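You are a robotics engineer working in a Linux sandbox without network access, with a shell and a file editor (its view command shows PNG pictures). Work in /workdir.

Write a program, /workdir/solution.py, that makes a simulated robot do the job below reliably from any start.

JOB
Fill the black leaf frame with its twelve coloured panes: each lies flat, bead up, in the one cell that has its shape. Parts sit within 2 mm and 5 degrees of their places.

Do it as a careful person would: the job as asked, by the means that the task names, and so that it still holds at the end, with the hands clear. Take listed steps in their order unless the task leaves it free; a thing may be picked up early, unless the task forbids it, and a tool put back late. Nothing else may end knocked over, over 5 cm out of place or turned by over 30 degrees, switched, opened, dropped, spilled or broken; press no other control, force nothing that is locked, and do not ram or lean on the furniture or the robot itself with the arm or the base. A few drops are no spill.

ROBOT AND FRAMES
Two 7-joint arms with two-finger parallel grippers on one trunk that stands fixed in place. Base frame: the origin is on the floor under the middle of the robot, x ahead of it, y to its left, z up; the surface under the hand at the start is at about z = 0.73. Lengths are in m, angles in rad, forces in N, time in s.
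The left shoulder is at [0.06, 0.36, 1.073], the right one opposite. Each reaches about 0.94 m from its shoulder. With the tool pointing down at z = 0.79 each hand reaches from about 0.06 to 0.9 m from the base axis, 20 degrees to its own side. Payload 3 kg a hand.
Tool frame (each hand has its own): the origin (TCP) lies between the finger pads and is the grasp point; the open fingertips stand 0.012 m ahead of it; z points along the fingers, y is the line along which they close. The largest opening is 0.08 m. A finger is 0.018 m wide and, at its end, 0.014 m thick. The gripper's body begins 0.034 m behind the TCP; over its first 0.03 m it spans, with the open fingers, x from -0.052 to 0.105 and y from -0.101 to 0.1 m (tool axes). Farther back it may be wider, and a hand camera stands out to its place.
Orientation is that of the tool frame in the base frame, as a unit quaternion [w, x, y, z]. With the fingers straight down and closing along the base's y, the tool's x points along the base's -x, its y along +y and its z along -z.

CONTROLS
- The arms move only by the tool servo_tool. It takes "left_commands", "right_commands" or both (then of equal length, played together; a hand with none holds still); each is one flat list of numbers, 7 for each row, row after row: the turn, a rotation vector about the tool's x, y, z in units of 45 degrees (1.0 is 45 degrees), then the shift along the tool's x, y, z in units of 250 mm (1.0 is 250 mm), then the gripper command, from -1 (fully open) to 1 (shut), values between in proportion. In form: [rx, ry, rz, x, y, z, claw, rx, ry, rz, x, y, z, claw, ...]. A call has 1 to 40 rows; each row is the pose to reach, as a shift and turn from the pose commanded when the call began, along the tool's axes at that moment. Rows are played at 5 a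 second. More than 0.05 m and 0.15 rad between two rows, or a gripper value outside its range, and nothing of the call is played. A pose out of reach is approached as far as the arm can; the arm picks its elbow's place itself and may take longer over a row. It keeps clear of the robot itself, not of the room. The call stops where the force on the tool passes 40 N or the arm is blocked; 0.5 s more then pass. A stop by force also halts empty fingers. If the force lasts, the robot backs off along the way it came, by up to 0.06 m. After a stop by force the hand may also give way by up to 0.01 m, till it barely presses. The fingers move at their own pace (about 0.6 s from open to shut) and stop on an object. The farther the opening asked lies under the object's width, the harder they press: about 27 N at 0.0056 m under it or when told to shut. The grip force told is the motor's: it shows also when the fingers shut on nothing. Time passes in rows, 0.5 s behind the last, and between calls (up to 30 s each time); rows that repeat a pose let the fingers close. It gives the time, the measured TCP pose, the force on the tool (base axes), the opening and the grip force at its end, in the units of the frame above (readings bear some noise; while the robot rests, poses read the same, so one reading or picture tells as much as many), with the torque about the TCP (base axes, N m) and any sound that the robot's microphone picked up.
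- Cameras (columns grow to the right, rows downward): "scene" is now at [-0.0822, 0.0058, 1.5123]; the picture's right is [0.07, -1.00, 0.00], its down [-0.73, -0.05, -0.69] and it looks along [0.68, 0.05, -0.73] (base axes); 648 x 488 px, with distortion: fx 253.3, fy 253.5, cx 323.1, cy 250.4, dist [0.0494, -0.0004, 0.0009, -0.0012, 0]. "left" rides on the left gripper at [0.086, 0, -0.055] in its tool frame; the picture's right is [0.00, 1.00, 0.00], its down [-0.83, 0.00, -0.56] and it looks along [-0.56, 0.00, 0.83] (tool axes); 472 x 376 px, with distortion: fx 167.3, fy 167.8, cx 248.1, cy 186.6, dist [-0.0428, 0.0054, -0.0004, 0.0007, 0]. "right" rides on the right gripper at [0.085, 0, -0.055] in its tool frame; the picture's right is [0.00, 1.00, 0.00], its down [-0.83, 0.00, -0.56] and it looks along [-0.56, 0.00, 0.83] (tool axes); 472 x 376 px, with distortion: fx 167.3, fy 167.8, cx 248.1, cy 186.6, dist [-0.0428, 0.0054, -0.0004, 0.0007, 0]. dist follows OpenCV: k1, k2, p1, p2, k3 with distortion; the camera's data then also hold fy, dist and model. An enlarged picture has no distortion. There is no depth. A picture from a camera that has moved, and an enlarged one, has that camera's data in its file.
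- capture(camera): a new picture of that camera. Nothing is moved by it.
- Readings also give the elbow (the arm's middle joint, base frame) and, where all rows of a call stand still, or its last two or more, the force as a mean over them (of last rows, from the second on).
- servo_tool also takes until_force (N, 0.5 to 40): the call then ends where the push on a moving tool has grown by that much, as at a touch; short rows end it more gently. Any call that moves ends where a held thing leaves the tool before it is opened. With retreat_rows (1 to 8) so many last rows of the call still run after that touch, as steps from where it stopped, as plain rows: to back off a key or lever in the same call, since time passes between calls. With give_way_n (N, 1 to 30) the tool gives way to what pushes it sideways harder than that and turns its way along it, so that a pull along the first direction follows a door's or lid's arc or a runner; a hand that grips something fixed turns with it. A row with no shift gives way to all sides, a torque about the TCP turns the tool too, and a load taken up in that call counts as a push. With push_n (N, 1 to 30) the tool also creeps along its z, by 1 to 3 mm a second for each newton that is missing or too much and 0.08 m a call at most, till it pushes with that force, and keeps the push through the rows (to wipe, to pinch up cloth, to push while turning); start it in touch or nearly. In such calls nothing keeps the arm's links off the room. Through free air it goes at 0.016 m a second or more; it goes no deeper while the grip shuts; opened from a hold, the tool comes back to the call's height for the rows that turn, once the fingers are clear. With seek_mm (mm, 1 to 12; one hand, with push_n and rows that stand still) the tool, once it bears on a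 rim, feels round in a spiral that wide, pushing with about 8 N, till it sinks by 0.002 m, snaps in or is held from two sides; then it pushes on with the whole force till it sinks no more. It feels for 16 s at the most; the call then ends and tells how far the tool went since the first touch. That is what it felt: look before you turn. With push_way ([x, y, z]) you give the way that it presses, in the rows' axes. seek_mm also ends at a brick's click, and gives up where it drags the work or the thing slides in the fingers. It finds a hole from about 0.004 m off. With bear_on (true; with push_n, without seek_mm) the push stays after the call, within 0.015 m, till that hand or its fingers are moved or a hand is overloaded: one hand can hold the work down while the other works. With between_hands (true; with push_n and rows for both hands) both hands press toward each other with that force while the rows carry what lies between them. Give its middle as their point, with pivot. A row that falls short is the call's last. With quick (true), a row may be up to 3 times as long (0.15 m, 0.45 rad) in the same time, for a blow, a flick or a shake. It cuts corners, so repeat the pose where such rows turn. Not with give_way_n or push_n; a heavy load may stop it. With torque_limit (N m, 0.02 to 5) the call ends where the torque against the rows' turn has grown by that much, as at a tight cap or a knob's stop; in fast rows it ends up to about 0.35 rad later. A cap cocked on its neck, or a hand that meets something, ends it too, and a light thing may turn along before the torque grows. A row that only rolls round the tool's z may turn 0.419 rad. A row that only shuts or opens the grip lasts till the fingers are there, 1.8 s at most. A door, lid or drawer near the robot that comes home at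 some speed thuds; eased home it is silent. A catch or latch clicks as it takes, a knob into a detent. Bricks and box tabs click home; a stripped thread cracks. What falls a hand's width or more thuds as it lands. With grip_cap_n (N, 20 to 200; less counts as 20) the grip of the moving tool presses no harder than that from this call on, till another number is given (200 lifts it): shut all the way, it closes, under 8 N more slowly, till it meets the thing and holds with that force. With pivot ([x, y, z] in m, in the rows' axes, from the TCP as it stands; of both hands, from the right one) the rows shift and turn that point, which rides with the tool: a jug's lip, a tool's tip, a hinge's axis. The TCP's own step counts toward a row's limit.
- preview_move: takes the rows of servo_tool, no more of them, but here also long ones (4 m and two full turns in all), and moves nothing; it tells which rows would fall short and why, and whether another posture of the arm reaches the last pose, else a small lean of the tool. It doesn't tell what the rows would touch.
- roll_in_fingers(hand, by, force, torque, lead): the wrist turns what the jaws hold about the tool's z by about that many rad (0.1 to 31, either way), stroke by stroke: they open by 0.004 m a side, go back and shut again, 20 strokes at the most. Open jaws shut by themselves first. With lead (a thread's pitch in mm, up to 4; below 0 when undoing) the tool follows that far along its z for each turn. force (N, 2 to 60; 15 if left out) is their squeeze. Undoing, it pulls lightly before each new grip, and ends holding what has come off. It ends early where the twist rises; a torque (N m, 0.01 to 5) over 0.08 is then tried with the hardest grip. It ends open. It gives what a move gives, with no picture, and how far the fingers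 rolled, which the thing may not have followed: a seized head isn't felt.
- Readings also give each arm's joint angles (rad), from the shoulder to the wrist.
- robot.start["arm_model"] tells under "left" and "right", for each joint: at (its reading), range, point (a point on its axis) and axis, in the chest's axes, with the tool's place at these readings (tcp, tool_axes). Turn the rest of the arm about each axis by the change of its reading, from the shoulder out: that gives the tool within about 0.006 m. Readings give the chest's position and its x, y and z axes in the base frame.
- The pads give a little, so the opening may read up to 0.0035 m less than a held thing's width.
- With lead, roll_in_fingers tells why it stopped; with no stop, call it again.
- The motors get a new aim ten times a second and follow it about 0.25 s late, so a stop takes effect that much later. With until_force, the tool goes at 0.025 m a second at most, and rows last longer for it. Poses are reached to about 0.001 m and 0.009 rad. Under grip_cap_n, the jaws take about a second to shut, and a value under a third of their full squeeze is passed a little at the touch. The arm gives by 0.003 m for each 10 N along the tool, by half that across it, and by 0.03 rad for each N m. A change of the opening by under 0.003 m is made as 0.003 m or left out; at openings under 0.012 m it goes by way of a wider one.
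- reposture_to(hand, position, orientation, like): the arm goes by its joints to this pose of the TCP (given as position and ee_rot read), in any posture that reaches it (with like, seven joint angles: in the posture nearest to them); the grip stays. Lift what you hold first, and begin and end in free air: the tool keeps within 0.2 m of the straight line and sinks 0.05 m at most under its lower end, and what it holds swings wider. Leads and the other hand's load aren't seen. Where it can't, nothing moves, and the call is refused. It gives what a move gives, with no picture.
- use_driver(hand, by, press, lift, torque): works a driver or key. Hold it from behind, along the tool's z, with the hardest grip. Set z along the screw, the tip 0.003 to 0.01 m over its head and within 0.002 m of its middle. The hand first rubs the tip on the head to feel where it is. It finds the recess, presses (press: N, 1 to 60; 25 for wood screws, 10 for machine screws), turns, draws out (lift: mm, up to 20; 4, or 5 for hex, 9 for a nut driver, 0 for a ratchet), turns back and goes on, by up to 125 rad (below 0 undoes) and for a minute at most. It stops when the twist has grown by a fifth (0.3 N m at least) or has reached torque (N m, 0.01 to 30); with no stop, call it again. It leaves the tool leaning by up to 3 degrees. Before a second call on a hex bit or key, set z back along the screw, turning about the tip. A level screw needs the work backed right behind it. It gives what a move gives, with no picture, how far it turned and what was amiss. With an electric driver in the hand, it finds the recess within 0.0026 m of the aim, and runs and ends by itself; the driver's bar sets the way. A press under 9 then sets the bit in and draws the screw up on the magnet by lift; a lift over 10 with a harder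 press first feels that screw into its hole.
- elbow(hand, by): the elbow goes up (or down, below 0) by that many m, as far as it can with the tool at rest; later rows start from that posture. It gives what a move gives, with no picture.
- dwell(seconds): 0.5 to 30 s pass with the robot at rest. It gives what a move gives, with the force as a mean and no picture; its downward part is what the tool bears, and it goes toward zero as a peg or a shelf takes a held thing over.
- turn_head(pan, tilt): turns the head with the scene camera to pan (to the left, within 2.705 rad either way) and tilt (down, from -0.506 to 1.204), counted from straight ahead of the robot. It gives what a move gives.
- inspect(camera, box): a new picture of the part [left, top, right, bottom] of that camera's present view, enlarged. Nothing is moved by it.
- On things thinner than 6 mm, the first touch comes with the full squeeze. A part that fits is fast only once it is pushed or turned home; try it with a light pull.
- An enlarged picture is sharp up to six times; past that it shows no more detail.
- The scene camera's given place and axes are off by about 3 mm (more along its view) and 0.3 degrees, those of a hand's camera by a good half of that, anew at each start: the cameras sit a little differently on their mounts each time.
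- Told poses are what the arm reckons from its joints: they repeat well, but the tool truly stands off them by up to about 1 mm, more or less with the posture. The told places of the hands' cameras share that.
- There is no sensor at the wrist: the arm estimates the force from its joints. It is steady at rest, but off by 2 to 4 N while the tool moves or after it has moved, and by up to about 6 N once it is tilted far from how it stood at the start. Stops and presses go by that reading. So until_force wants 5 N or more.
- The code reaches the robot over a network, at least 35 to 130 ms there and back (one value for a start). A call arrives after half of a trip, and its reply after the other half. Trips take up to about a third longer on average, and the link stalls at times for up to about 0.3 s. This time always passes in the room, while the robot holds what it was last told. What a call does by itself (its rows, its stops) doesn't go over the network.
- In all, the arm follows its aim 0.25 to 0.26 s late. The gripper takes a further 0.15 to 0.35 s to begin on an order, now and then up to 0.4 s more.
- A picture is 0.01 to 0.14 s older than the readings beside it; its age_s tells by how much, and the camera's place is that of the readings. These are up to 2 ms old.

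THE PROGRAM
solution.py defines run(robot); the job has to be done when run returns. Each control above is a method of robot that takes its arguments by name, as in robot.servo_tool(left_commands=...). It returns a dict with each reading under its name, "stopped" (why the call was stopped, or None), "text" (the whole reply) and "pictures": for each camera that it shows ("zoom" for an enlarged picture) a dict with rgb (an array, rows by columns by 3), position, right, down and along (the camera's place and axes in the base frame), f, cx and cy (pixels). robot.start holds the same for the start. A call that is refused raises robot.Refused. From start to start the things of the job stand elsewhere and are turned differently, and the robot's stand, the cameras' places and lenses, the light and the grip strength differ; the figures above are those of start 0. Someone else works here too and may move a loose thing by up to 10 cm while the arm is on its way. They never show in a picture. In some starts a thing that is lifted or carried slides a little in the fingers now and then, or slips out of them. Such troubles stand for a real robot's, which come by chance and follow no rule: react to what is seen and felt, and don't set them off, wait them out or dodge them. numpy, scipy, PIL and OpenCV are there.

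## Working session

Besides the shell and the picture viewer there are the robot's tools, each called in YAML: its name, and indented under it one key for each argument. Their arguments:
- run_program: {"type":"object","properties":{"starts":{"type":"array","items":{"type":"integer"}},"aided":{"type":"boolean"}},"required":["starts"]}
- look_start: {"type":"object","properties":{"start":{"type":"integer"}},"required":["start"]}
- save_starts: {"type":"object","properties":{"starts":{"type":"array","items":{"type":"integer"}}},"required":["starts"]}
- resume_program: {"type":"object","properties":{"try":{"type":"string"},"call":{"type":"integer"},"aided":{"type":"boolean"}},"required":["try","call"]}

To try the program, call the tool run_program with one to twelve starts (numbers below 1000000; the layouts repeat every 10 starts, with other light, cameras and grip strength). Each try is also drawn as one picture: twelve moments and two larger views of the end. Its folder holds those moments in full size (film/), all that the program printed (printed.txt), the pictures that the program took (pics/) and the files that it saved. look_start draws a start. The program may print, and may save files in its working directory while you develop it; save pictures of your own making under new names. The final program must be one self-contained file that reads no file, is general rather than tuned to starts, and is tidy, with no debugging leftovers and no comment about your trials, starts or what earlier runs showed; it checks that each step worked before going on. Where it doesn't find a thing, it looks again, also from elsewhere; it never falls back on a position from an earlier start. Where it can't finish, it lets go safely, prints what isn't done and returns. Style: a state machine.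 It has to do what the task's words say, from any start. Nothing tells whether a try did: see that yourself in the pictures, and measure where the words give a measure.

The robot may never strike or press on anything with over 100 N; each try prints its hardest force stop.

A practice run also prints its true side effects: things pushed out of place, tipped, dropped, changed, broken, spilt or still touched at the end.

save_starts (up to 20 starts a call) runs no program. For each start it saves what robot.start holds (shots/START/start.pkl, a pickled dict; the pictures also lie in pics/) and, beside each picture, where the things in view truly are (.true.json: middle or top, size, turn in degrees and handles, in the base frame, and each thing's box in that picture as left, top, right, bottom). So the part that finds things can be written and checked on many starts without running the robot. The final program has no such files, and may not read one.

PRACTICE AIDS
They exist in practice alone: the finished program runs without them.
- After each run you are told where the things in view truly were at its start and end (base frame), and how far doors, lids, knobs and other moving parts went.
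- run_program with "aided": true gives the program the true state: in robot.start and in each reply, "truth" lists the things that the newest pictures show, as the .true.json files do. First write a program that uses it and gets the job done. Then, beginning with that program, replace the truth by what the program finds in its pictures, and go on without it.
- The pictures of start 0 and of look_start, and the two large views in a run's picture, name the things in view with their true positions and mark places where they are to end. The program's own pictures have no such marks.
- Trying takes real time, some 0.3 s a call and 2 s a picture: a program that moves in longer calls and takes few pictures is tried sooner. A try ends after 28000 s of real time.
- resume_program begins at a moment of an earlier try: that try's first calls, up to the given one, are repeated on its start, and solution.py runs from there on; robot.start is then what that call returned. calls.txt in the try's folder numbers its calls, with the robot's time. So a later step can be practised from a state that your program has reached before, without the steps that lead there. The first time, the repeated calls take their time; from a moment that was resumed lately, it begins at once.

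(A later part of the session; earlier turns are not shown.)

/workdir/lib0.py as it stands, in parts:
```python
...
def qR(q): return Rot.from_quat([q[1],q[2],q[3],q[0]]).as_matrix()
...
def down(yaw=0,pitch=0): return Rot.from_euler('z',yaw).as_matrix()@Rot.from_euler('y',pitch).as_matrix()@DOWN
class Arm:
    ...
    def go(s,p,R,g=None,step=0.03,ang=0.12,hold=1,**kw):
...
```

run_program:
  starts: [0]
  aided: true

```text
start 0: the program ran to its end; ended at 8 s after 13 calls; force stops 0; side effects: none; picture: runs/002_start0/film.png
truly, at the start (base frame, m): leaf pane middle [0.533, -0.236, 0.739], turned -11.0 degrees; leaf pane middle [0.715, 0.188, 0.739], turned -173.0 degrees; leaf pane middle [0.701, -0.254, 0.739], turned 141.0 degrees; leaf pane middle [0.872, 0.282, 0.739], turned 135.0 degrees; leaf pane middle [0.841, -0.162, 0.739], turned -102.0 degrees; leaf pane middle [0.682, 0.254, 0.739], turned 85.0 degrees; leaf pane middle [0.695, -0.175, 0.739], turned 38.0 degrees; leaf pane middle [0.845, 0.191, 0.739], turned 32.0 degrees; leaf pane middle [0.528, 0.147, 0.739], turned 112.0 degrees; leaf pane middle [0.484, -0.074, 0.739], turned -82.0 degrees; leaf pane middle [0.599, 0.175, 0.739], turned 68.0 degrees; leaf pane middle [0.795, -0.256, 0.74], turned 71.0 degrees; leaf frame middle [0.71, 0.009, 0.736], turned -90.0 degrees; large silicone mat middle [0.71, 0.01, 0.731], turned -90.0 degrees; letter s block middle [0.675, 0.385, 0.742], turned -65.0 degrees; letter n block middle [0.61, 0.445, 0.742], turned -165.0 degrees
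truly, at the end (base frame, m): leaf pane middle [0.533, -0.236, 0.739], turned -11.0 degrees; leaf pane middle [0.715, 0.188, 0.739], turned -173.0 degrees; leaf pane middle [0.701, -0.254, 0.739], turned 141.0 degrees; leaf pane middle [0.872, 0.282, 0.739], turned 135.0 degrees; leaf pane middle [0.841, -0.162, 0.739], turned -102.0 degrees; leaf pane middle [0.682, 0.254, 0.739], turned 85.0 degrees; leaf pane middle [0.695, -0.175, 0.739], turned 38.0 degrees; leaf pane middle [0.845, 0.191, 0.739], turned 32.0 degrees; leaf pane middle [0.528, 0.147, 0.739], turned 112.0 degrees; leaf pane middle [0.484, -0.074, 0.739], turned -82.0 degrees; leaf pane middle [0.599, 0.175, 0.739], turned 68.0 degrees; leaf pane middle [0.795, -0.256, 0.74], turned 71.0 degrees; leaf frame middle [0.71, 0.009, 0.736], turned -90.0 degrees; large silicone mat middle [0.71, 0.01, 0.731], turned -90.0 degrees; letter s block middle [0.675, 0.385, 0.742], turned -65.0 degrees; letter a block middle [0.75, 0.43, 0.742], turned 80.0 degrees
n f, cx and cy of its own
{'position': array([-0.0822,  0.0059,  1.5123]), 'right': array([ 0.071 , -0.9975,  0.    ]), 'down': array([-0.7264, -0.0517, -0.6854]), 'along': array([ 0.6836,  0.0487, -0.7282]), 'f': 1176.6, 'cx': 245.9, 'cy': 234.1, 'age_s': 0.088, 'rgb': (488, 648, 3)}
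left t 3.0 go [0.72 0.01 0.86] err [-0.3 -0.4 -0.4] rot [ 0.    -0.002  0.   ] None [0.3, 0.9, -0.3] 0.0801 []
time: 3.0
left_position: [0.7197, 0.0096, 0.8596]
left_ee_rot: [0.001, 0.0, 1.0, 0.0]
left_force: [0.3, 0.9, -0.3]
left_ft_torque: [-0.09, -0.08, -0.01]
left_width: 0.0801
left_gripper_force: 0.0
left_joint angles: [0.408, 0.873, 0.112, 1.297, -0.103, 0.976, 0.539]
left_elbow: [0.3271, 0.2341, 1.213]
right_position: [0.476, -0.2297, 0.9889]
right_ee_rot: [0.0, 0.0, 1.0, 0.0]
right_force: [-0.8, 0.1, 0.3]
right_ft_torque: [-0.07, -0.14, 0.07]
right_width: 0.0801
right_gripper_force: 0.0
right_joint angles: [0.185, -0.22, 0.119, 2.545, 0.037, 0.815, 0.276]
right_elbow: [0.0688, -0.3482, 1.3989]
left joints allow a turn about the tool's z of: [4.538, -1.745]
chest position: [-0.0001, 0.0001, 1.0732]
chest axes: [[1.0, -0.0001, 0.0], [0.0001, 1.0, 0.0], [0.0, 0.0, 1.0]]
head pan, tilt: [0.072, 0.815]
taken
{'position': array([0.6352, 0.0092, 0.9144]), 'right': array([-9.0e-04,  1.0e+00, -1.3e-03]), 'down': array([0.8264, 0.0014, 0.5631]), 'along': array([ 5.631e-01, -6.000e-04, -8.264e-01]), 'f': 247.9, 'cx': 233.4, 'cy': 230.7, 'age_s': 0.089, 'rgb': (376, 472, 3)}
{'position': array([0.6352, 0.0092, 0.9144]), 'right': array([-9.0e-04,  1.0e+00, -1.4e-03]), 'down': array([0.8264, 0.0015, 0.5631]), 'along': array([ 5.631e-01, -6.000e-04, -8.264e-01]), 'f': 502.7, 'cx': 418.8, 'cy': 396.0, 'age_s': 0.095, 'rgb': (376, 472, 3)}
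{'position': array([0.6352, 0.0092, 0.9144]), 'right': array([-9.0e-04,  1.0e+00, -1.4e-03]), 'down': array([0.8264, 0.0015, 0.563 ]), 'along': array([ 5.630e-01, -6.000e-04, -8.264e-01]), 'f': 781.6, 'cx': 274.4, 'cy': 313.4, 'age_s': 0.112, 'rgb': (376, 472, 3)}
{'position': array([0.6352, 0.0092, 0.9144]), 'right': array([-9.0e-04,  1.0e+00, -1.4e-03]), 'down': array([0.8265, 0.0015, 0.563 ]), 'along': array([ 5.630e-01, -6.000e-04, -8.265e-01]), 'f': 152.9, 'cx': 249.1, 'cy': 186.2, 'age_s': 0.096, 'rgb': (376, 472, 3)}
left t 5.7 go [0.7  0.22 0.8 ] err [-0.5 -0.2 -0.1] rot [ 0.    -0.002  0.002] None [-0.1, 0.1, -1.2] 0.0801 []
left t 8.2 go [0.72 0.01 0.88] err [ -5.8  52.6 -19.8] rot [ 0.0031 -0.1485  0.0032] None [0.3, 1.8, -1.2] 0.0801 []
```

```bash
cd /workdir; ls -R runs/002_start0; head -c 2500 runs/002_start0/printed.txt; cat runs/002_start0/calls.txt
```

```text
runs/002_start0:
calls.txt
film
film.png
pics
printed.txt
solution.py

runs/002_start0/film:
00_0s.png
01_0s.png
02_0s.png
03_6s.png
04_6s.png
05_6s.png
06_6s.png
07_6s.png
08_6s.png
09_8s.png
10_8s.png
11_8s.png

runs/002_start0/pics:
000_left.json
000_left.png
000_right.json
000_right.png
000_scene.json
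000_scene.png
001_zoom.json
001_zoom.png
003_left.json
003_left.png
004_zoom.json
004_zoom.png
005_zoom.json
005_zoom.png
006_zoom.json
006_zoom.png
007_zoom.json
007_zoom.png
010_left.json
010_left.png
011_zoom.json
011_zoom.png
013_left.json
013_left.png
014_zoom.json
014_zoom.png
['Refused', '_answer', '_n', 'start']
4.65 times; it has an f, cx and cy of its own
{'position': array([-0.0822,  0.0059,  1.5123]), 'right': array([ 0.071 , -0.9975,  0.    ]), 'down': array([-0.7264, -0.0517, -0.6854]), 'along': array([ 0.6836,  0.0487, -0.7282]), 'f': 1176.6, 'cx': 245.9, 'cy': 234.1, 'age_s': 0.088, 'rgb': (488, 648, 3)}
left t 3.0 go [0.72 0.01 0.86] err [-0.3 -0.4 -0.4] rot [ 0.    -0.002  0.   ] None [0.3, 0.9, -0.3] 0.0801 []
time: 3.0
left_position: [0.7197, 0.0096, 0.8596]
left_ee_rot: [0.001, 0.0, 1.0, 0.0]
left_force: [0.3, 0.9, -0.3]
left_ft_torque: [-0.09, -0.08, -0.01]
left_width: 0.0801
left_gripper_force: 0.0
left_joint angles: [0.408, 0.873, 0.112, 1.297, -0.103, 0.976, 0.539]
left_elbow: [0.3271, 0.2341, 1.213]
right_position: [0.476, -0.2297, 0.9889]
right_ee_rot: [0.0, 0.0, 1.0, 0.0]
right_force: [-0.8, 0.1, 0.3]
right_ft_torque: [-0.07, -0.14, 0.07]
right_width: 0.0801
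right_gripper_force: 0.0
right_joint angles: [0.185, -0.22, 0.119, 2.545, 0.037, 0.815, 0.276]
right_elbow: [0.0688, -0.3482, 1.3989]
left joints allow a turn about the tool's z of: [4.538, -1.745]
chest position: [-0.0001, 0.0001, 1.0732]
chest axes: [[1.0, -0.0001, 0.0], [0.0001, 1.0, 0.0], [0.0, 0.0, 1.0]]
head pan, tilt: [0.072, 0.815]
taken
{'position': array([0.6352, 0.0092, 0.9144]), 'right': array([-9.0e-04,  1.0e+00, -1.3e-03]), 'down': array([0.8264, 0.0014, 0.5631]), 'along': array([ 5.631e-01, -6.000e-04, -8.264e-01]), 'f': 247.9, 'cx': 233.4, 'cy': 230.7, 'age_s': 0.089, 'rgb': (376, 472, 3)}
{'position': array([0.6352, 0.0092, 0.9144]), 'right': array([-9.0e-04,  1.0e+00, -1.4e-03]), 'down': array([0.8264, 0.0015, 0.5631]), 'along': array([ 5.631e-01, -6.000e-04, -8.264e-01]), 'f': 502.7, 'cx': 418.8, 'cy': 396.0, 'age_s': 0.095, 'rgb': (376, 472, 3)}
{'position': array([0.6352, 0.0092, 0.9144]), 'right': array([-9.0e-04,  1.0e+00, -1.4e-03]), 'down': array([0.8264, 0.0015, 0.563 ]), 'along': array([ 5.630e-01, -6.000e-04, -8.264e-01]), 'f': 781.6, 'cx': 274.4, 'cy': 313.4, 'age_s': 0.112, 'rgb': (376, 472, 3)}
{'position': array([0.6352, 0.0092, 0.9144]), 'right': array([-9.0e-04,  1.0e+00, -1.4e-03]), 'down': array([0.8265, 0.0015, 0.563 ]), 'along': array([ 5.630e-01, -6.000e-04, -8.265e-01]), 'f': 152.9, 'cx': 249.1, 'cy': 186.2, 'age_s': 0.096, 'rgb': (376, 472, 3)}
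left t 5.7 go [0.7  0.22 0.8 ] err [-0.5 -0.2 -0.1] rot [ 0.    -0.002  0.002] None [-0.1, 0.1, -1.2] 0.0801 []
left t 8.2 go [0.72 0.01 0.88] err [ -5.8  52.6 -19.8] rot 1 0.1 s inspect
2 3.0 s servo_tool
3 3.0 s capture
4 3.1 s inspect
5 3.1 s inspect
6 3.2 s inspect
7 3.2 s inspect
8 5.7 s servo_tool
9 5.8 s capture
10 5.8 s inspect
11 8.2 s servo_tool
12 8.3 s capture
13 8.3 s inspect
```

View /workdir/runs/002_start0/film.png

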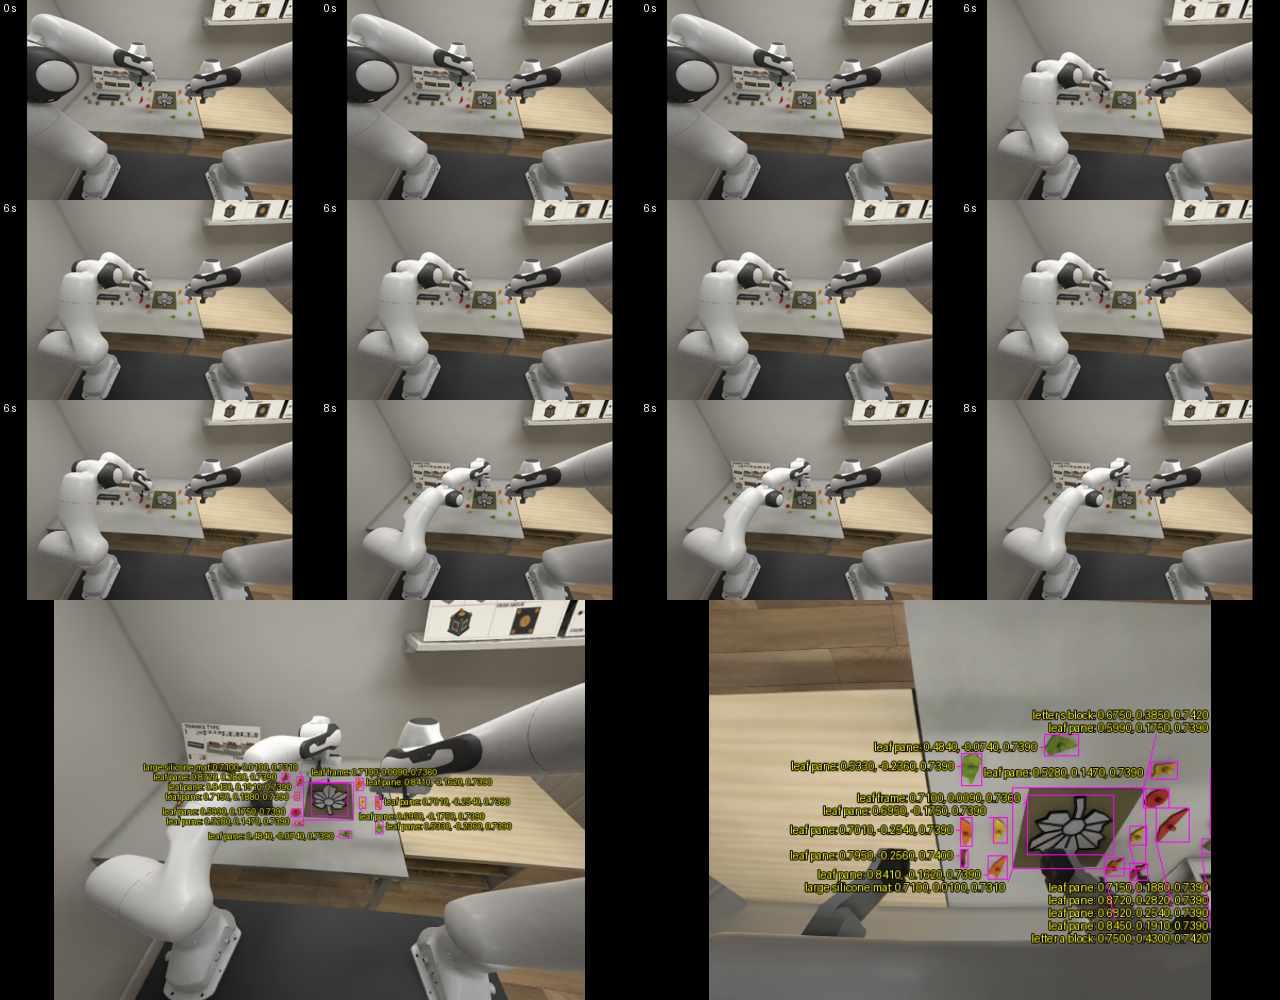

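```bash
cd /workdir; cat > mont.py <<'EOF'
import sys
from PIL import Image, ImageDraw
out=sys.argv[1]; nc=int(sys.argv[2]); sc=float(sys.argv[3]); fs=sys.argv[4:]
ims=[Image.open(f).convert('RGB') for f in fs]
ims=[i.resize((int(i.width*sc),int(i.height*sc)),Image.LANCZOS) for i in ims]
w=max(i.width for i in ims);h=max(i.height for i in ims)
W=Image.new('RGB',(w*nc,h*((len(ims)+nc-1)//nc)))
for k,i in enumerate(ims):
    ImageDraw.Draw(i).text((2,2),'/'.join(fs[k].split('/')[-1:]),fill=(0,0,255))
    W.paste(i,((k%nc)*w,(k//nc)*h))
W.save(out)
EOF
cd runs/002_start0/pics; python3 ../../../mont.py /workdir/m.png 3 1.3 003_left.png 004_zoom.png 005_zoom.png 006_zoom.png 010_left.png 011_zoom.png 013_left.png 014_zoom.png; python3 ../../../mont.py /workdir/m2.png 1 2 001_zoom.png
```

```text
(no output)
```

View /workdir/m.png

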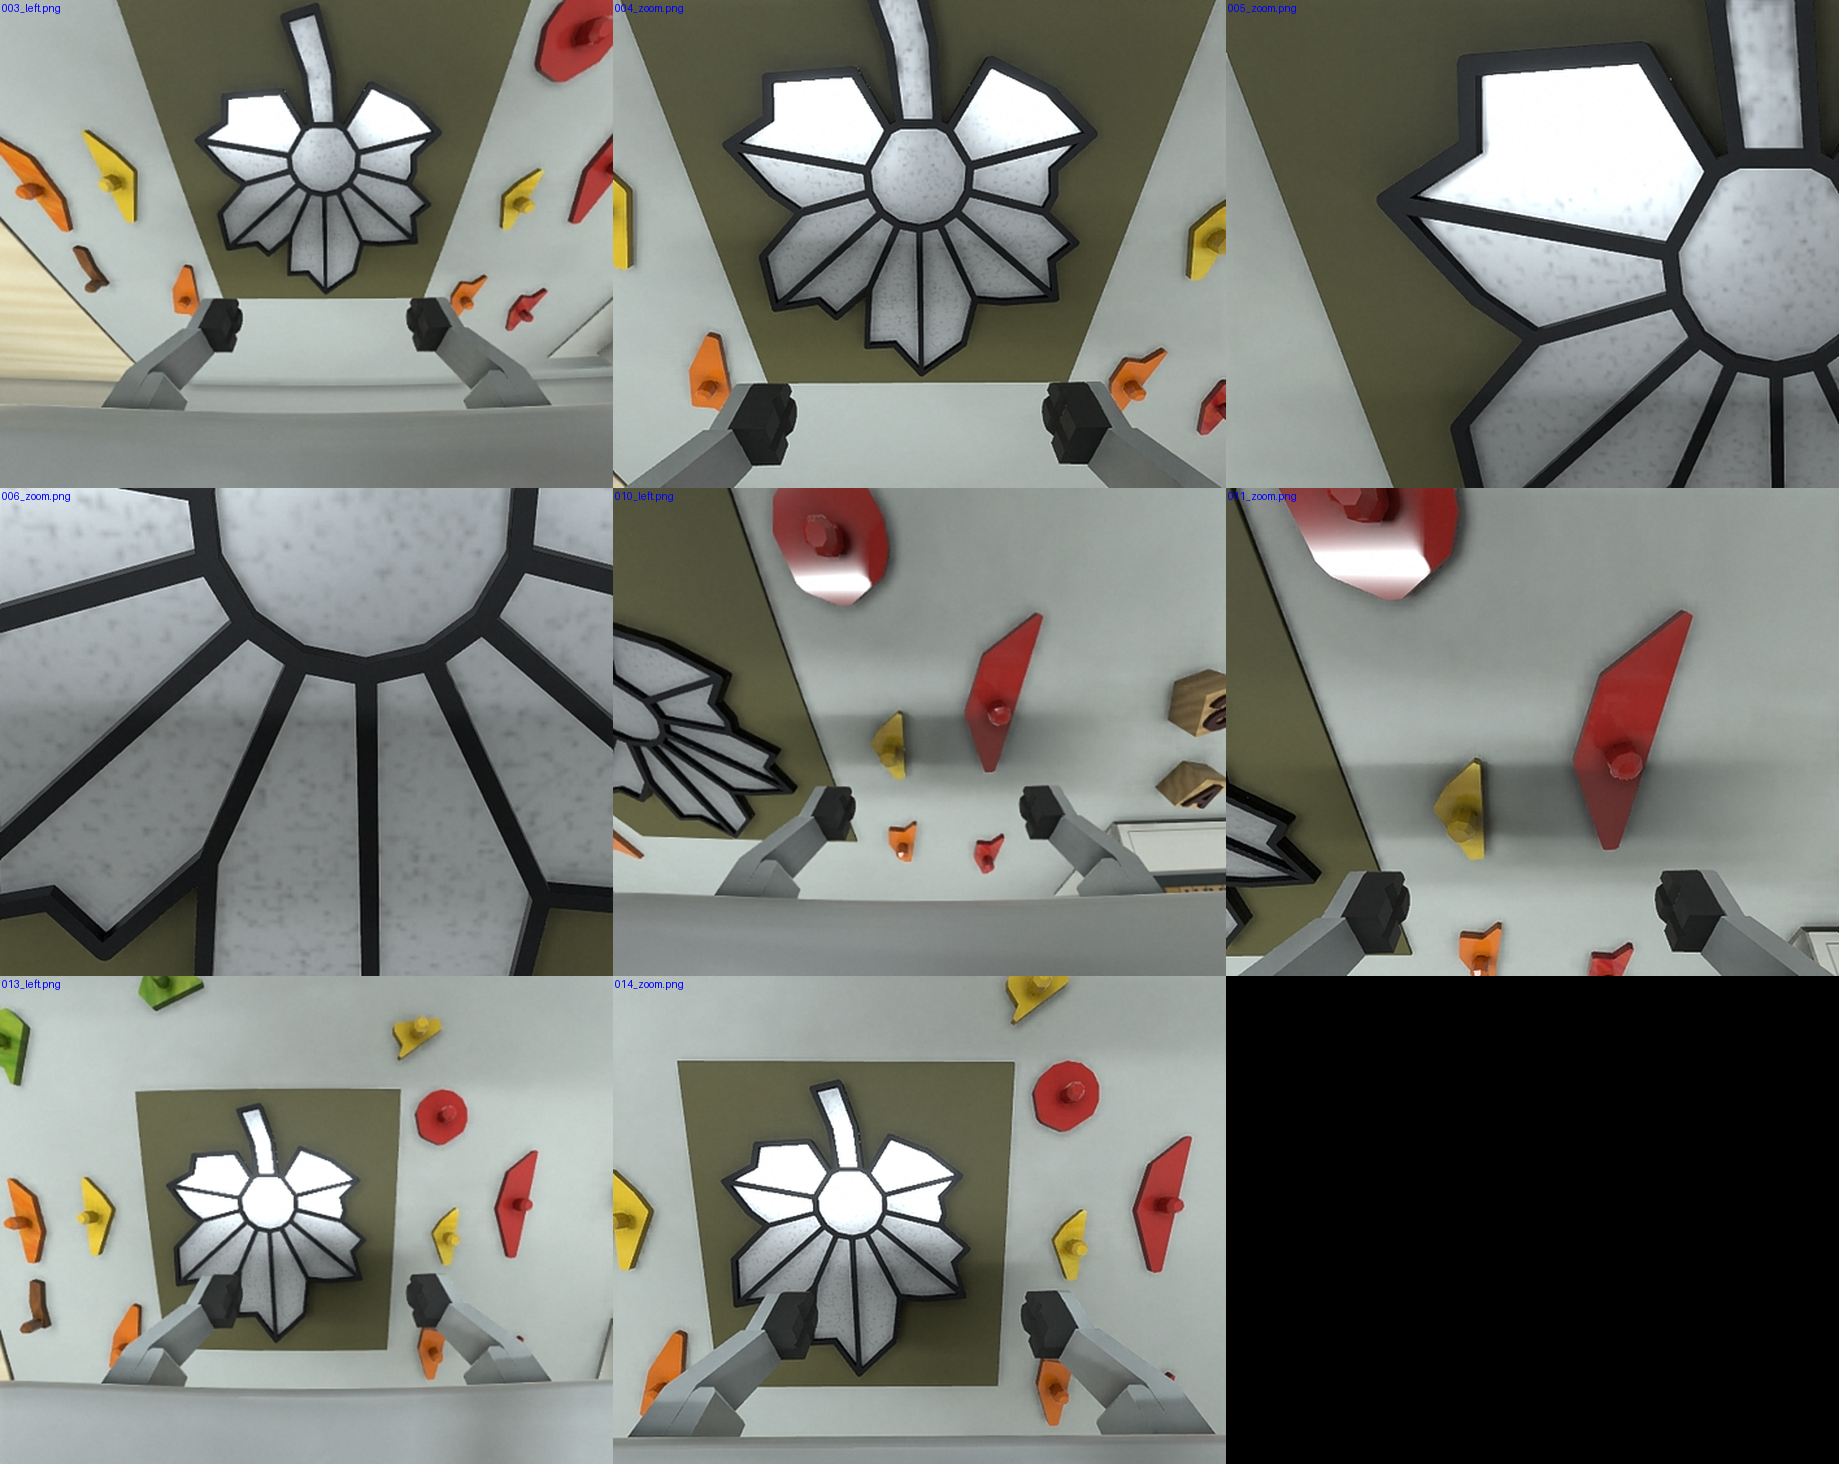

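View /workdir/m2.png

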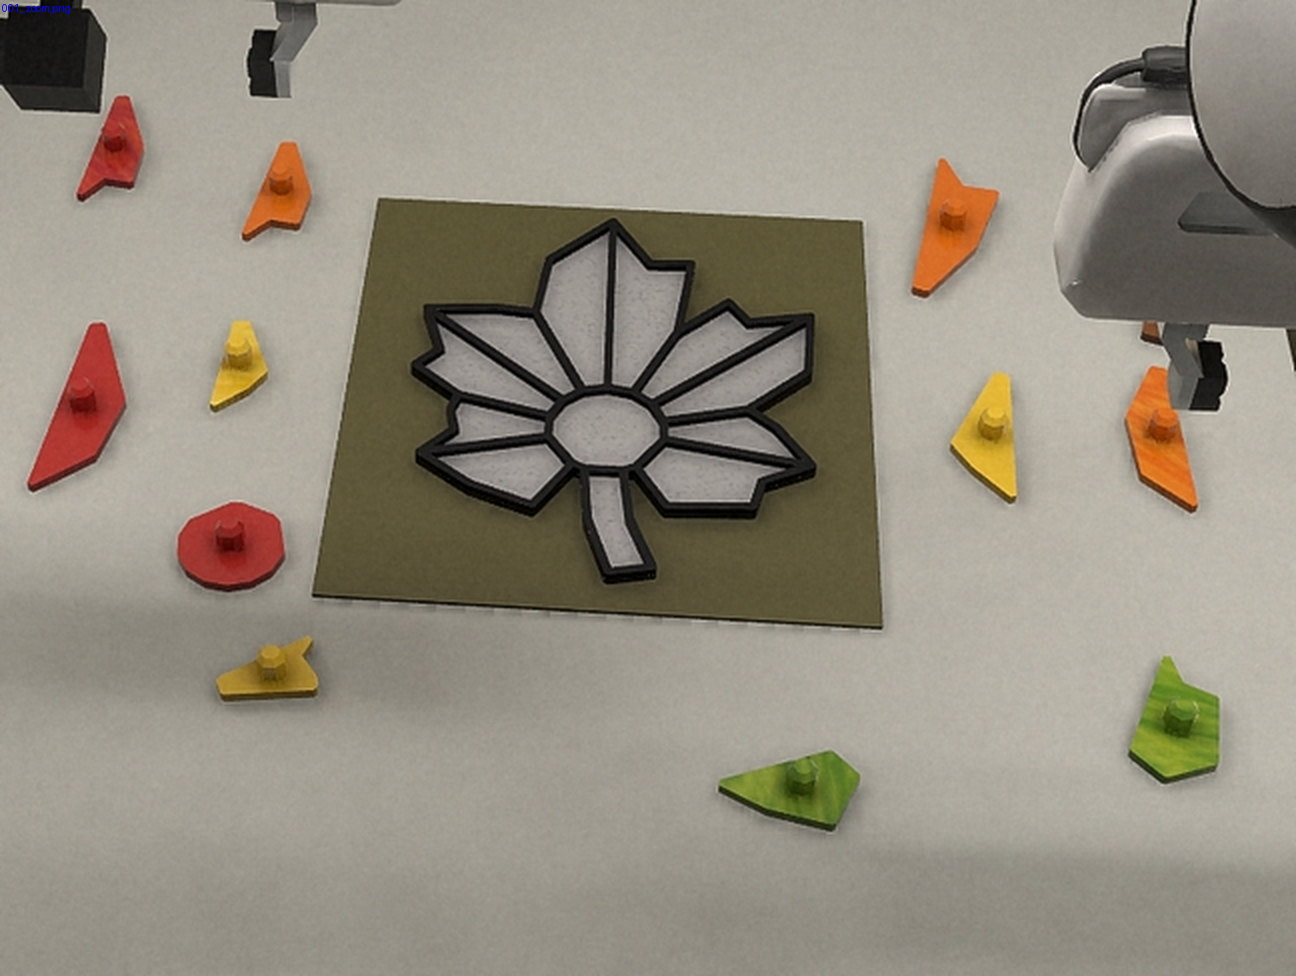

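```bash
cd /workdir; cat >> lib0.py <<'EOF'
import cv2
SH={'left':np.array([0.06,0.36,1.073]),'right':np.array([0.06,-0.36,1.073])}
def reach(n,p,R):
    z=R[:,2]; f=np.array(p)-0.207*z; v=f-SH[n]; a=v@z; r=np.linalg.norm(v-a*z)
    return np.hypot(a,r-0.088)
def rawproj(robot,n,p,R,P):
    c=robot.start['pictures'][n]; R0=qR(robot.start[n+'_ee_rot']); p0=np.array(robot.start[n+'_position'])
    C=np.array([c['right'],c['down'],c['along']]).T
    Cw=R@R0.T@C; pw=p+R@R0.T@(c['position']-p0)
    X=(np.array(P)-pw)@Cw
    K=np.array([[c['f'],0,c['cx']],[0,c['fy'],c['cy']],[0,0,1]])
    return cv2.projectPoints(X,np.zeros(3),np.zeros(3),K,np.array(c['dist'],float))[0][:,0]
LOG=[]
def zoom(robot,A,P,tag,o):
    uv=rawproj(robot,A.n,A.p,A.R,P); lo=np.maximum(uv.min(0),0);hi=np.minimum(uv.max(0),[471,375])
    z=robot.inspect(camera=A.n,box=[int(lo[0]),int(lo[1]),int(hi[0])+1,int(hi[1])+1])
    pic=z['pictures']['zoom']; LOG.append(dict(tag=tag,arm=A.n,pic=dict(pic),p=o[A.n+'_position'],q=o[A.n+'_ee_rot']))
    return pic
def ring(c,r,z=0.735): return [[c[0]+r*np.cos(a),c[1]+r*np.sin(a),z] for a in np.arange(0,6.28,0.5)]
def goy(A,p,yaw,tilt=0,**kw):
    y0=getattr(A,'yaw',0.0); t0=getattr(A,'tilt',0.0); p0=A.p.copy()
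    n=max(1,int(np.ceil(abs(yaw-y0)/2.0)))
    for i in range(1,n+1):
        o=A.go(p0+(np.array(p)-p0)*i/n,down(y0+(yaw-y0)*i/n,t0+(tilt-t0)*i/n),**kw)
    A.yaw=yaw;A.tilt=tilt
    return o
EOF
cat lib0.py > solution.py; cat >> solution.py <<'EOF'
def run(robot):
    L=Arm(robot,'left');Rr=Arm(robot,'right')
    goy(L,[0.45,0.45,1.0],0);goy(Rr,[0.45,-0.45,1.0],0)
    robot.capture(camera='scene')
    o=robot.inspect(camera='scene',box=[180,150,440,340])
    th=o['truth']; th=th['things'] if isinstance(th,dict) else th
    print(th)
    F=np.array([t for t in th if t['name']=='leaf frame'][0]['centre'])
    for yaw,tilt,back,h in [(0,0,0.10,0.15),(1.2,0,0.09,0.15),(-1.6,0,0.10,0.15),(-3.3,0.55,0.0,0.17)]:
        R=down(yaw,tilt); cam=F+[-back*np.cos(yaw),-back*np.sin(yaw),h]; p=cam-R@[0.086,0,-0.055]
        print('reach',reach('left',p,R))
        o=goy(L,p,yaw,tilt,hold=2)
        zoom(robot,L,ring(F,0.125),'frame',o)
        for dx in(-0.055,0.055):
            for dy in(-0.045,0.045):
                zoom(robot,L,ring(F+[dx,dy,0],0.065),'frame',o)
    goy(L,[0.55,0.35,0.9],0)
    panes=[t for t in th if t['name']=='leaf pane']
    for k,t in enumerate(panes):
        c=np.array(t['centre']); A=L if c[1]>0.05 else Rr; sg=1 if A is L else -1
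        az=np.arctan2(c[1]-SH[A.n][1],c[0]-SH[A.n][0]); rad=0.5*np.hypot(*t['size'][:2])+0.008
        views=[(az+0.5,0,0.10,0.10),(az-0.9*sg,0,0.10,0.10),(az-sg*np.pi,0.58,0.02,0.13)]
        if abs(getattr(A,'yaw',0))>2: views=views[::-1]
        for yaw,tilt,back,h in views:
            if tilt>0 and c[0]>0.8: back=-0.06
            R=down(yaw,tilt); cam=c+[-back*np.cos(yaw),-back*np.sin(yaw),h]; p=cam-R@[0.086,0,-0.055]
            while reach(A.n,p,R)>0.70: p=p-0.005*np.array([np.cos(az),np.sin(az),0])
            o=goy(A,p,yaw,tilt,hold=2)
            zoom(robot,A,ring(c,rad),'pane%d'%k,o)
            if k in(0,1,10): zoom(robot,A,ring(c,0.012,0.742),'bead%d'%k,o)
        goy(A,[0.55,0.35*sg,0.88],A.yaw,0)
    pickle.dump((LOG,th),open('geo.pkl','wb'))
EOF
```

```text
(no output)
```

run_program:
  starts: [2]
  aided: true

```text
start 2: the program crashed; ended at 6 s after 4 calls; force stops 0; side effects: none; picture: runs/003_start2/film.png
truly, at the start (base frame, m): leaf pane middle [0.533, -0.208, 0.739], turned 1.0 degrees; leaf pane middle [0.69, 0.244, 0.739], turned 160.0 degrees; leaf pane middle [0.655, -0.203, 0.739], turned 144.0 degrees; leaf pane middle [0.896, 0.24, 0.739], turned 155.0 degrees; leaf pane middle [0.779, -0.12, 0.739], turned -86.0 degrees; leaf pane middle [0.651, 0.327, 0.739], turned 68.0 degrees; leaf pane middle [0.645, -0.125, 0.739], turned 38.0 degrees; leaf pane middle [0.787, 0.257, 0.739], turned 55.0 degrees; leaf pane middle [0.484, 0.232, 0.739], turned 116.0 degrees; leaf pane middle [0.543, -0.12, 0.739], turned -105.0 degrees; leaf pane middle [0.453, 0.101, 0.739], turned 108.0 degrees; leaf pane middle [0.835, -0.189, 0.74], turned 112.0 degrees; leaf frame middle [0.66, 0.059, 0.736], turned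 -90.0 degrees; large silicone mat middle [0.66, 0.06, 0.731], turned -90.0 degrees; letter s block middle [0.625, 0.435, 0.742], turned -65.0 degrees; letter a block middle [0.7, 0.48, 0.742], turned 80.0 degrees
truly, at the end (base frame, m): leaf pane middle [0.533, -0.208, 0.739], turned 1.0 degrees; leaf pane middle [0.69, 0.244, 0.739], turned 160.0 degrees; leaf pane middle [0.655, -0.203, 0.739], turned 144.0 degrees; leaf pane middle [0.896, 0.24, 0.739], turned 155.0 degrees; leaf pane middle [0.779, -0.12, 0.739], turned -86.0 degrees; leaf pane middle [0.651, 0.327, 0.739], turned 68.0 degrees; leaf pane middle [0.645, -0.125, 0.739], turned 38.0 degrees; leaf pane middle [0.787, 0.257, 0.739], turned 55.0 degrees; leaf pane middle [0.484, 0.232, 0.739], turned 116.0 degrees; leaf pane middle [0.543, -0.12, 0.739], turned -105.0 degrees; leaf pane middle [0.453, 0.101, 0.739], turned 108.0 degrees; leaf pane middle [0.835, -0.189, 0.74], turned 112.0 degrees; letter n block middle [0.56, 0.495, 0.742], turned -165.0 degrees; brass lock middle [0.55, 0.585, 0.741], turned -75.0 degrees; letter s block middle [0.625, 0.435, 0.742], turned -65.0 degrees; letter a block middle [0.7, 0.48, 0.742], turned 80.0 degrees
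9], 'yaw': 160.0, 'tilt': 0, 'foot_top_z': [0.73, 0.749]}, {'name': 'leaf pane', 'centre': [0.655, -0.203, 0.739], 'size': [0.068, 0.065, 0.019], 'yaw': 144.0, 'tilt': 0, 'foot_top_z': [0.73, 0.749]}, {'name': 'leaf pane', 'centre': [0.896, 0.24, 0.739], 'size': [0.067, 0.064, 0.019], 'yaw': 155.0, 'tilt': 0, 'foot_top_z': [0.73, 0.749]}, {'name': 'leaf pane', 'centre': [0.779, -0.12, 0.739], 'size': [0.034, 0.105, 0.019], 'yaw': -86.0, 'tilt': 0, 'foot_top_z': [0.73, 0.749]}, {'name': 'leaf pane', 'centre': [0.651, 0.327, 0.739], 'size': [0.032, 0.11, 0.019], 'yaw': 68.0, 'tilt': 0, 'foot_top_z': [0.73, 0.749]}, {'name': 'leaf pane', 'centre': [0.645, -0.125, 0.739], 'size': [0.065, 0.055, 0.019], 'yaw': 38.0, 'tilt': 0, 'foot_top_z': [0.73, 0.749]}, {'name': 'leaf pane', 'centre': [0.787, 0.257, 0.739], 'size': [0.063, 0.055, 0.019], 'yaw': 55.0, 'tilt': 0, 'foot_top_z': [0.73, 0.749]}, {'name': 'leaf pane', 'centre': [0.484, 0.232, 0.739], 'size': [0.045, 0.029, 0.019], 'yaw': 116.0, 'tilt': 0, 'foot_top_z': [0.73, 0.749]}, {'name': 'leaf pane', 'centre': [0.543, -0.12, 0.739], 'size': [0.058, 0.037, 0.019], 'yaw': -105.0, 'tilt': 0, 'foot_top_z': [0.73, 0.749]}, {'name': 'leaf pane', 'centre': [0.453, 0.101, 0.739], 'size': [0.048, 0.048, 0.019], 'yaw': 108.0, 'tilt': 0, 'foot_top_z': [0.73, 0.749]}, {'name': 'leaf pane', 'centre': [0.835, -0.189, 0.74], 'size': [0.025, 0.056, 0.019], 'yaw': 112.0, 'tilt': 0, 'foot_top_z': [0.73, 0.749]}, {'name': 'letter n block', 'centre': [0.56, 0.495, 0.742], 'size': [0.024, 0.032, 0.023], 'yaw': -165.0, 'tilt': 0, 'foot_top_z': [0.73, 0.753]}, {'name': 'brass lock', 'centre': [0.55, 0.585, 0.741], 'size': [0.022, 0.032, 0.022], 'yaw': -75.0, 'tilt': 0, 'foot_top_z': [0.73, 0.753]}, {'name': 'letter s block', 'centre': [0.625, 0.435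, 0.742], 'size': [0.02, 0.032, 0.023], 'yaw': -65.0, 'tilt': 0, 'foot_top_z': [0.73, 0.753]}, {'name': 'letter a block', 'centre': [0.7, 0.48, 0.742], 'size': [0.026, 0.032, 0.023], 'yaw': 80.0, 'tilt': 0, 'foot_top_z': [0.73, 0.753]}]
Traceback (most recent call last):
  File "solution.py", line 55, in run
    F=np.array([t for t in th if t['name']=='leaf frame'][0]['centre'])
               ~~~~~~~~~~~~~~~~~~~~~~~~~~~~~~~~~~~~~~~~~~^^^
IndexError: list index out of range
```

```bash
cd /workdir; cd runs/003_start2/pics; ls; python3 ../../../mont.py /workdir/m.png 2 1.4 00[1-9]*.png; cd /workdir; sed -i "s/th=o\['truth'\]; th=th/th=robot.start['truth']; th=th/; /^    print(th)/d" solution.py
```

```text
000_left.json
000_left.png
000_right.json
000_right.png
000_scene.json
000_scene.png
004_scene.json
004_scene.png
005_zoom.json
005_zoom.png
```

View /workdir/m.png

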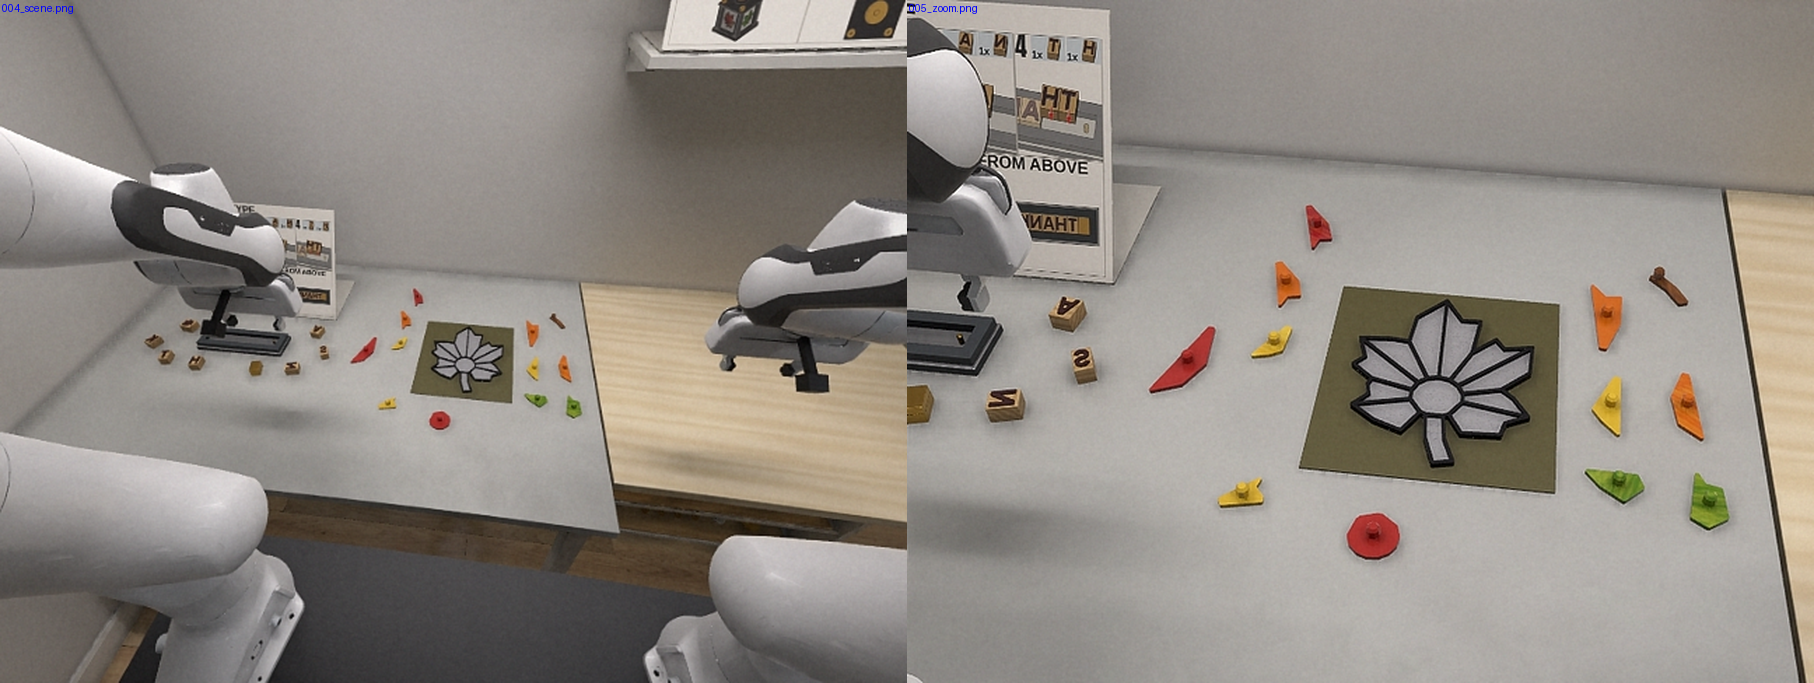

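run_program:
  starts: [2]
  aided: true

```text
start 2: the program ran to its end; ended at 208 s after 136 calls; force stops 0; side effects: none; picture: runs/004_start2/film.png
truly, at the start (base frame, m): leaf pane middle [0.533, -0.208, 0.739], turned 1.0 degrees; leaf pane middle [0.69, 0.244, 0.739], turned 160.0 degrees; leaf pane middle [0.655, -0.203, 0.739], turned 144.0 degrees; leaf pane middle [0.896, 0.24, 0.739], turned 155.0 degrees; leaf pane middle [0.779, -0.12, 0.739], turned -86.0 degrees; leaf pane middle [0.651, 0.327, 0.739], turned 68.0 degrees; leaf pane middle [0.645, -0.125, 0.739], turned 38.0 degrees; leaf pane middle [0.787, 0.257, 0.739], turned 55.0 degrees; leaf pane middle [0.484, 0.232, 0.739], turned 116.0 degrees; leaf pane middle [0.543, -0.12, 0.739], turned -105.0 degrees; leaf pane middle [0.453, 0.101, 0.739], turned 108.0 degrees; leaf pane middle [0.835, -0.189, 0.74], turned 112.0 degrees; leaf frame middle [0.66, 0.059, 0.736], turned -90.0 degrees; large silicone mat middle [0.66, 0.06, 0.731], turned -90.0 degrees; letter s block middle [0.625, 0.435, 0.742], turned -65.0 degrees; letter a block middle [0.7, 0.48, 0.742], turned 80.0 degrees
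truly, at the end (base frame, m): leaf pane middle [0.533, -0.208, 0.739], turned 1.0 degrees; leaf pane middle [0.69, 0.244, 0.739], turned 160.0 degrees; leaf pane middle [0.655, -0.203, 0.739], turned 144.0 degrees; leaf pane middle [0.896, 0.24, 0.739], turned 155.0 degrees; leaf pane middle [0.779, -0.12, 0.739], turned -86.0 degrees; leaf pane middle [0.651, 0.327, 0.739], turned 68.0 degrees; leaf pane middle [0.645, -0.125, 0.739], turned 38.0 degrees; leaf pane middle [0.787, 0.257, 0.739], turned 55.0 degrees; leaf pane middle [0.484, 0.232, 0.739], turned 116.0 degrees; leaf pane middle [0.543, -0.12, 0.739], turned -105.0 degrees; leaf pane middle [0.453, 0.101, 0.739], turned 108.0 degrees; leaf pane middle [0.835, -0.189, 0.74], turned 112.0 degrees; letter s block middle [0.625, 0.435, 0.742], turned -65.0 degrees; letter n block middle [0.56, 0.495, 0.742], turned -165.0 degrees; letter a block middle [0.7, 0.48, 0.742], turned 80.0 degrees; brass lock middle [0.55, 0.585, 0.741], turned -75.0 degrees
 -0.2] rot [-0.0039 -0.0007 -0.0013] None [1.7, 1.5, -1.1] 0.0799 []
left t 152.0 go [0.4703 0.2291 0.784 ] err [0.8 0.1 0.1] rot [0.004  0.0004 0.0037] None [0.0, -0.3, 0.5] 0.0799 []
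left t 155.5 go [0.4788 0.245  0.784 ] err [ 0.6  0.1 -0.3] rot [-0.0006 -0.0044  0.0022] None [-1.1, 1.2, -0.4] 0.0799 []
left t 158.6 go [0.471  0.2417 0.7799] err [0.9 0.2 0.5] rot [-0.0026  0.002  -0.0043] None [0.3, 0.0, -0.1] 0.0799 []
left t 161.6 go [0.4631 0.2383 0.7759] err [ 0.8  0.2 -0.3] rot [-0.0046 -0.002  -0.0015] None [-0.5, 2.5, 1.9] 0.0799 []
left t 164.7 go [0.55 0.35 0.88] err [0.8 0.3 0.4] rot [ 0.002  -0.0003 -0.0019] None [1.3, 1.6, 0.1] 0.0799 []
right t 167.3 go [ 0.535  -0.1315  0.784 ] err [-0.6 -0.3  0.1] rot [ 0.0027 -0.0008  0.001 ] None [0.0, -0.5, -1.3] 0.0799 []
right t 169.2 go [ 0.5401 -0.1337  0.784 ] err [ 0.  -0.2  0.1] rot [ 0.0041 -0.0018  0.0014] None [0.2, 0.3, -1.9] 0.0799 []
right t 172.3 go [ 0.5318 -0.1317  0.7799] err [-0.1 -0.2 -0.2] rot [ 0.0014 -0.0012 -0.0009] None [1.3, 1.1, -1.2] 0.0799 []
right t 175.3 go [ 0.5235 -0.1297  0.7759] err [-0.4 -0.4  0. ] rot [ 0.0035 -0.0009  0.0012] None [0.1, 1.3, -1.0] 0.0799 []
right t 177.9 go [ 0.55 -0.35  0.88] err [-0.2 -0.4  0.2] rot [ 0.0009 -0.0039 -0.0013] None [-0.8, 1.6, -0.8] 0.0799 []
left t 180.9 go [0.4348 0.113  0.7759] err [ 0.1 -0.2 -0.5] rot [ 0.0041 -0.004  -0.0023] None [2.1, 1.5, 1.7] 0.0799 []
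left t 184.1 go [0.4433 0.114  0.7799] err [ 0.   0.2 -0.6] rot [ 0.0001 -0.0034 -0.0003] None [0.3, 0.4, 0.9] 0.0799 []
left t 187.1 go [0.4518 0.1149 0.784 ] err [ 0.5  0.2 -0.1] rot [ 0.0015 -0.0014  0.0025] None [0.6, 0.7, -1.8] 0.0799 []
left t 190.7 go [0.439  0.1022 0.784 ] err [0.4 0.5 0. ] rot [ 0.004  -0.0002 -0.0033] None [4.7, 1.7, -1.1] 0.0799 []
left t 193.7 go [0.55 0.35 0.88] err [0.3 0.4 0.4] rot [ 0.004  -0.0002 -0.0033] None [-0.2, -0.7, 0.0] 0.0799 []
right t 196.5 go [ 0.7356 -0.2109  0.7769] err [-0.4 -0.4 -0.8] rot [ 0.0016  0.0073 -0.0011] None [0.4, 1.2, -1.4] 0.0799 []
right t 199.6 go [ 0.7798 -0.2068  0.7809] err [-0.5  0.2 -0.1] rot [0.0008 0.002  0.0024] None [0.5, 1.2, -1.6] 0.0799 []
right t 202.6 go [ 0.824  -0.2027  0.785 ] err [-0.3 -0.2 -0.2] rot [-0.0011  0.0017  0.    ] None [1.3, 0.1, -0.5] 0.0799 []
right t 204.4 go [ 0.8244 -0.1982  0.785 ] err [ 0.3 -0.6 -0.5] rot [0.     0.     0.0004] None [-0.2, 0.9, -0.5] 0.0799 []
right t 207.5 go [ 0.55 -0.35  0.88] err [-0.4 -0.7 -0.3] rot [0.     0.     0.0022] None [0.8, 0.9, -2.4] 0.0799 []
```

```bash
cd /workdir; find . -name geo.pkl; python3 - <<'EOF'
import pickle,glob,numpy as np
from PIL import Image, ImageDraw
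LOG,th=pickle.load(open(glob.glob('**/geo.pkl',recursive=True)[0],'rb'))
def mont(ims,nc,out,sc=1):
    h,w=ims[0][1].shape[:2];w=int(w*sc);h=int(h*sc);W=Image.new('RGB',(w*nc,h*((len(ims)+nc-1)//nc)))
    for k,(t,i) in enumerate(ims):
        i=Image.fromarray(i).resize((w,h),Image.LANCZOS);ImageDraw.Draw(i).text((2,2),t,fill=(0,0,255));W.paste(i,((k%nc)*w,(k//nc)*h))
    W.save(out)
mont([(f"{i} {l['tag']} f{l['pic']['f']}",l['pic']['rgb']) for i,l in enumerate(LOG) if l['tag'].startswith('bead')],3,'m.png')
mont([(f"{i} {l['tag']} f{l['pic']['f']}",l['pic']['rgb']) for i,l in enumerate(LOG) if l['tag'].startswith('pane')],6,'m2.png',0.68)
EOF
```

```text
./runs/004_start2/geo.pkl
```

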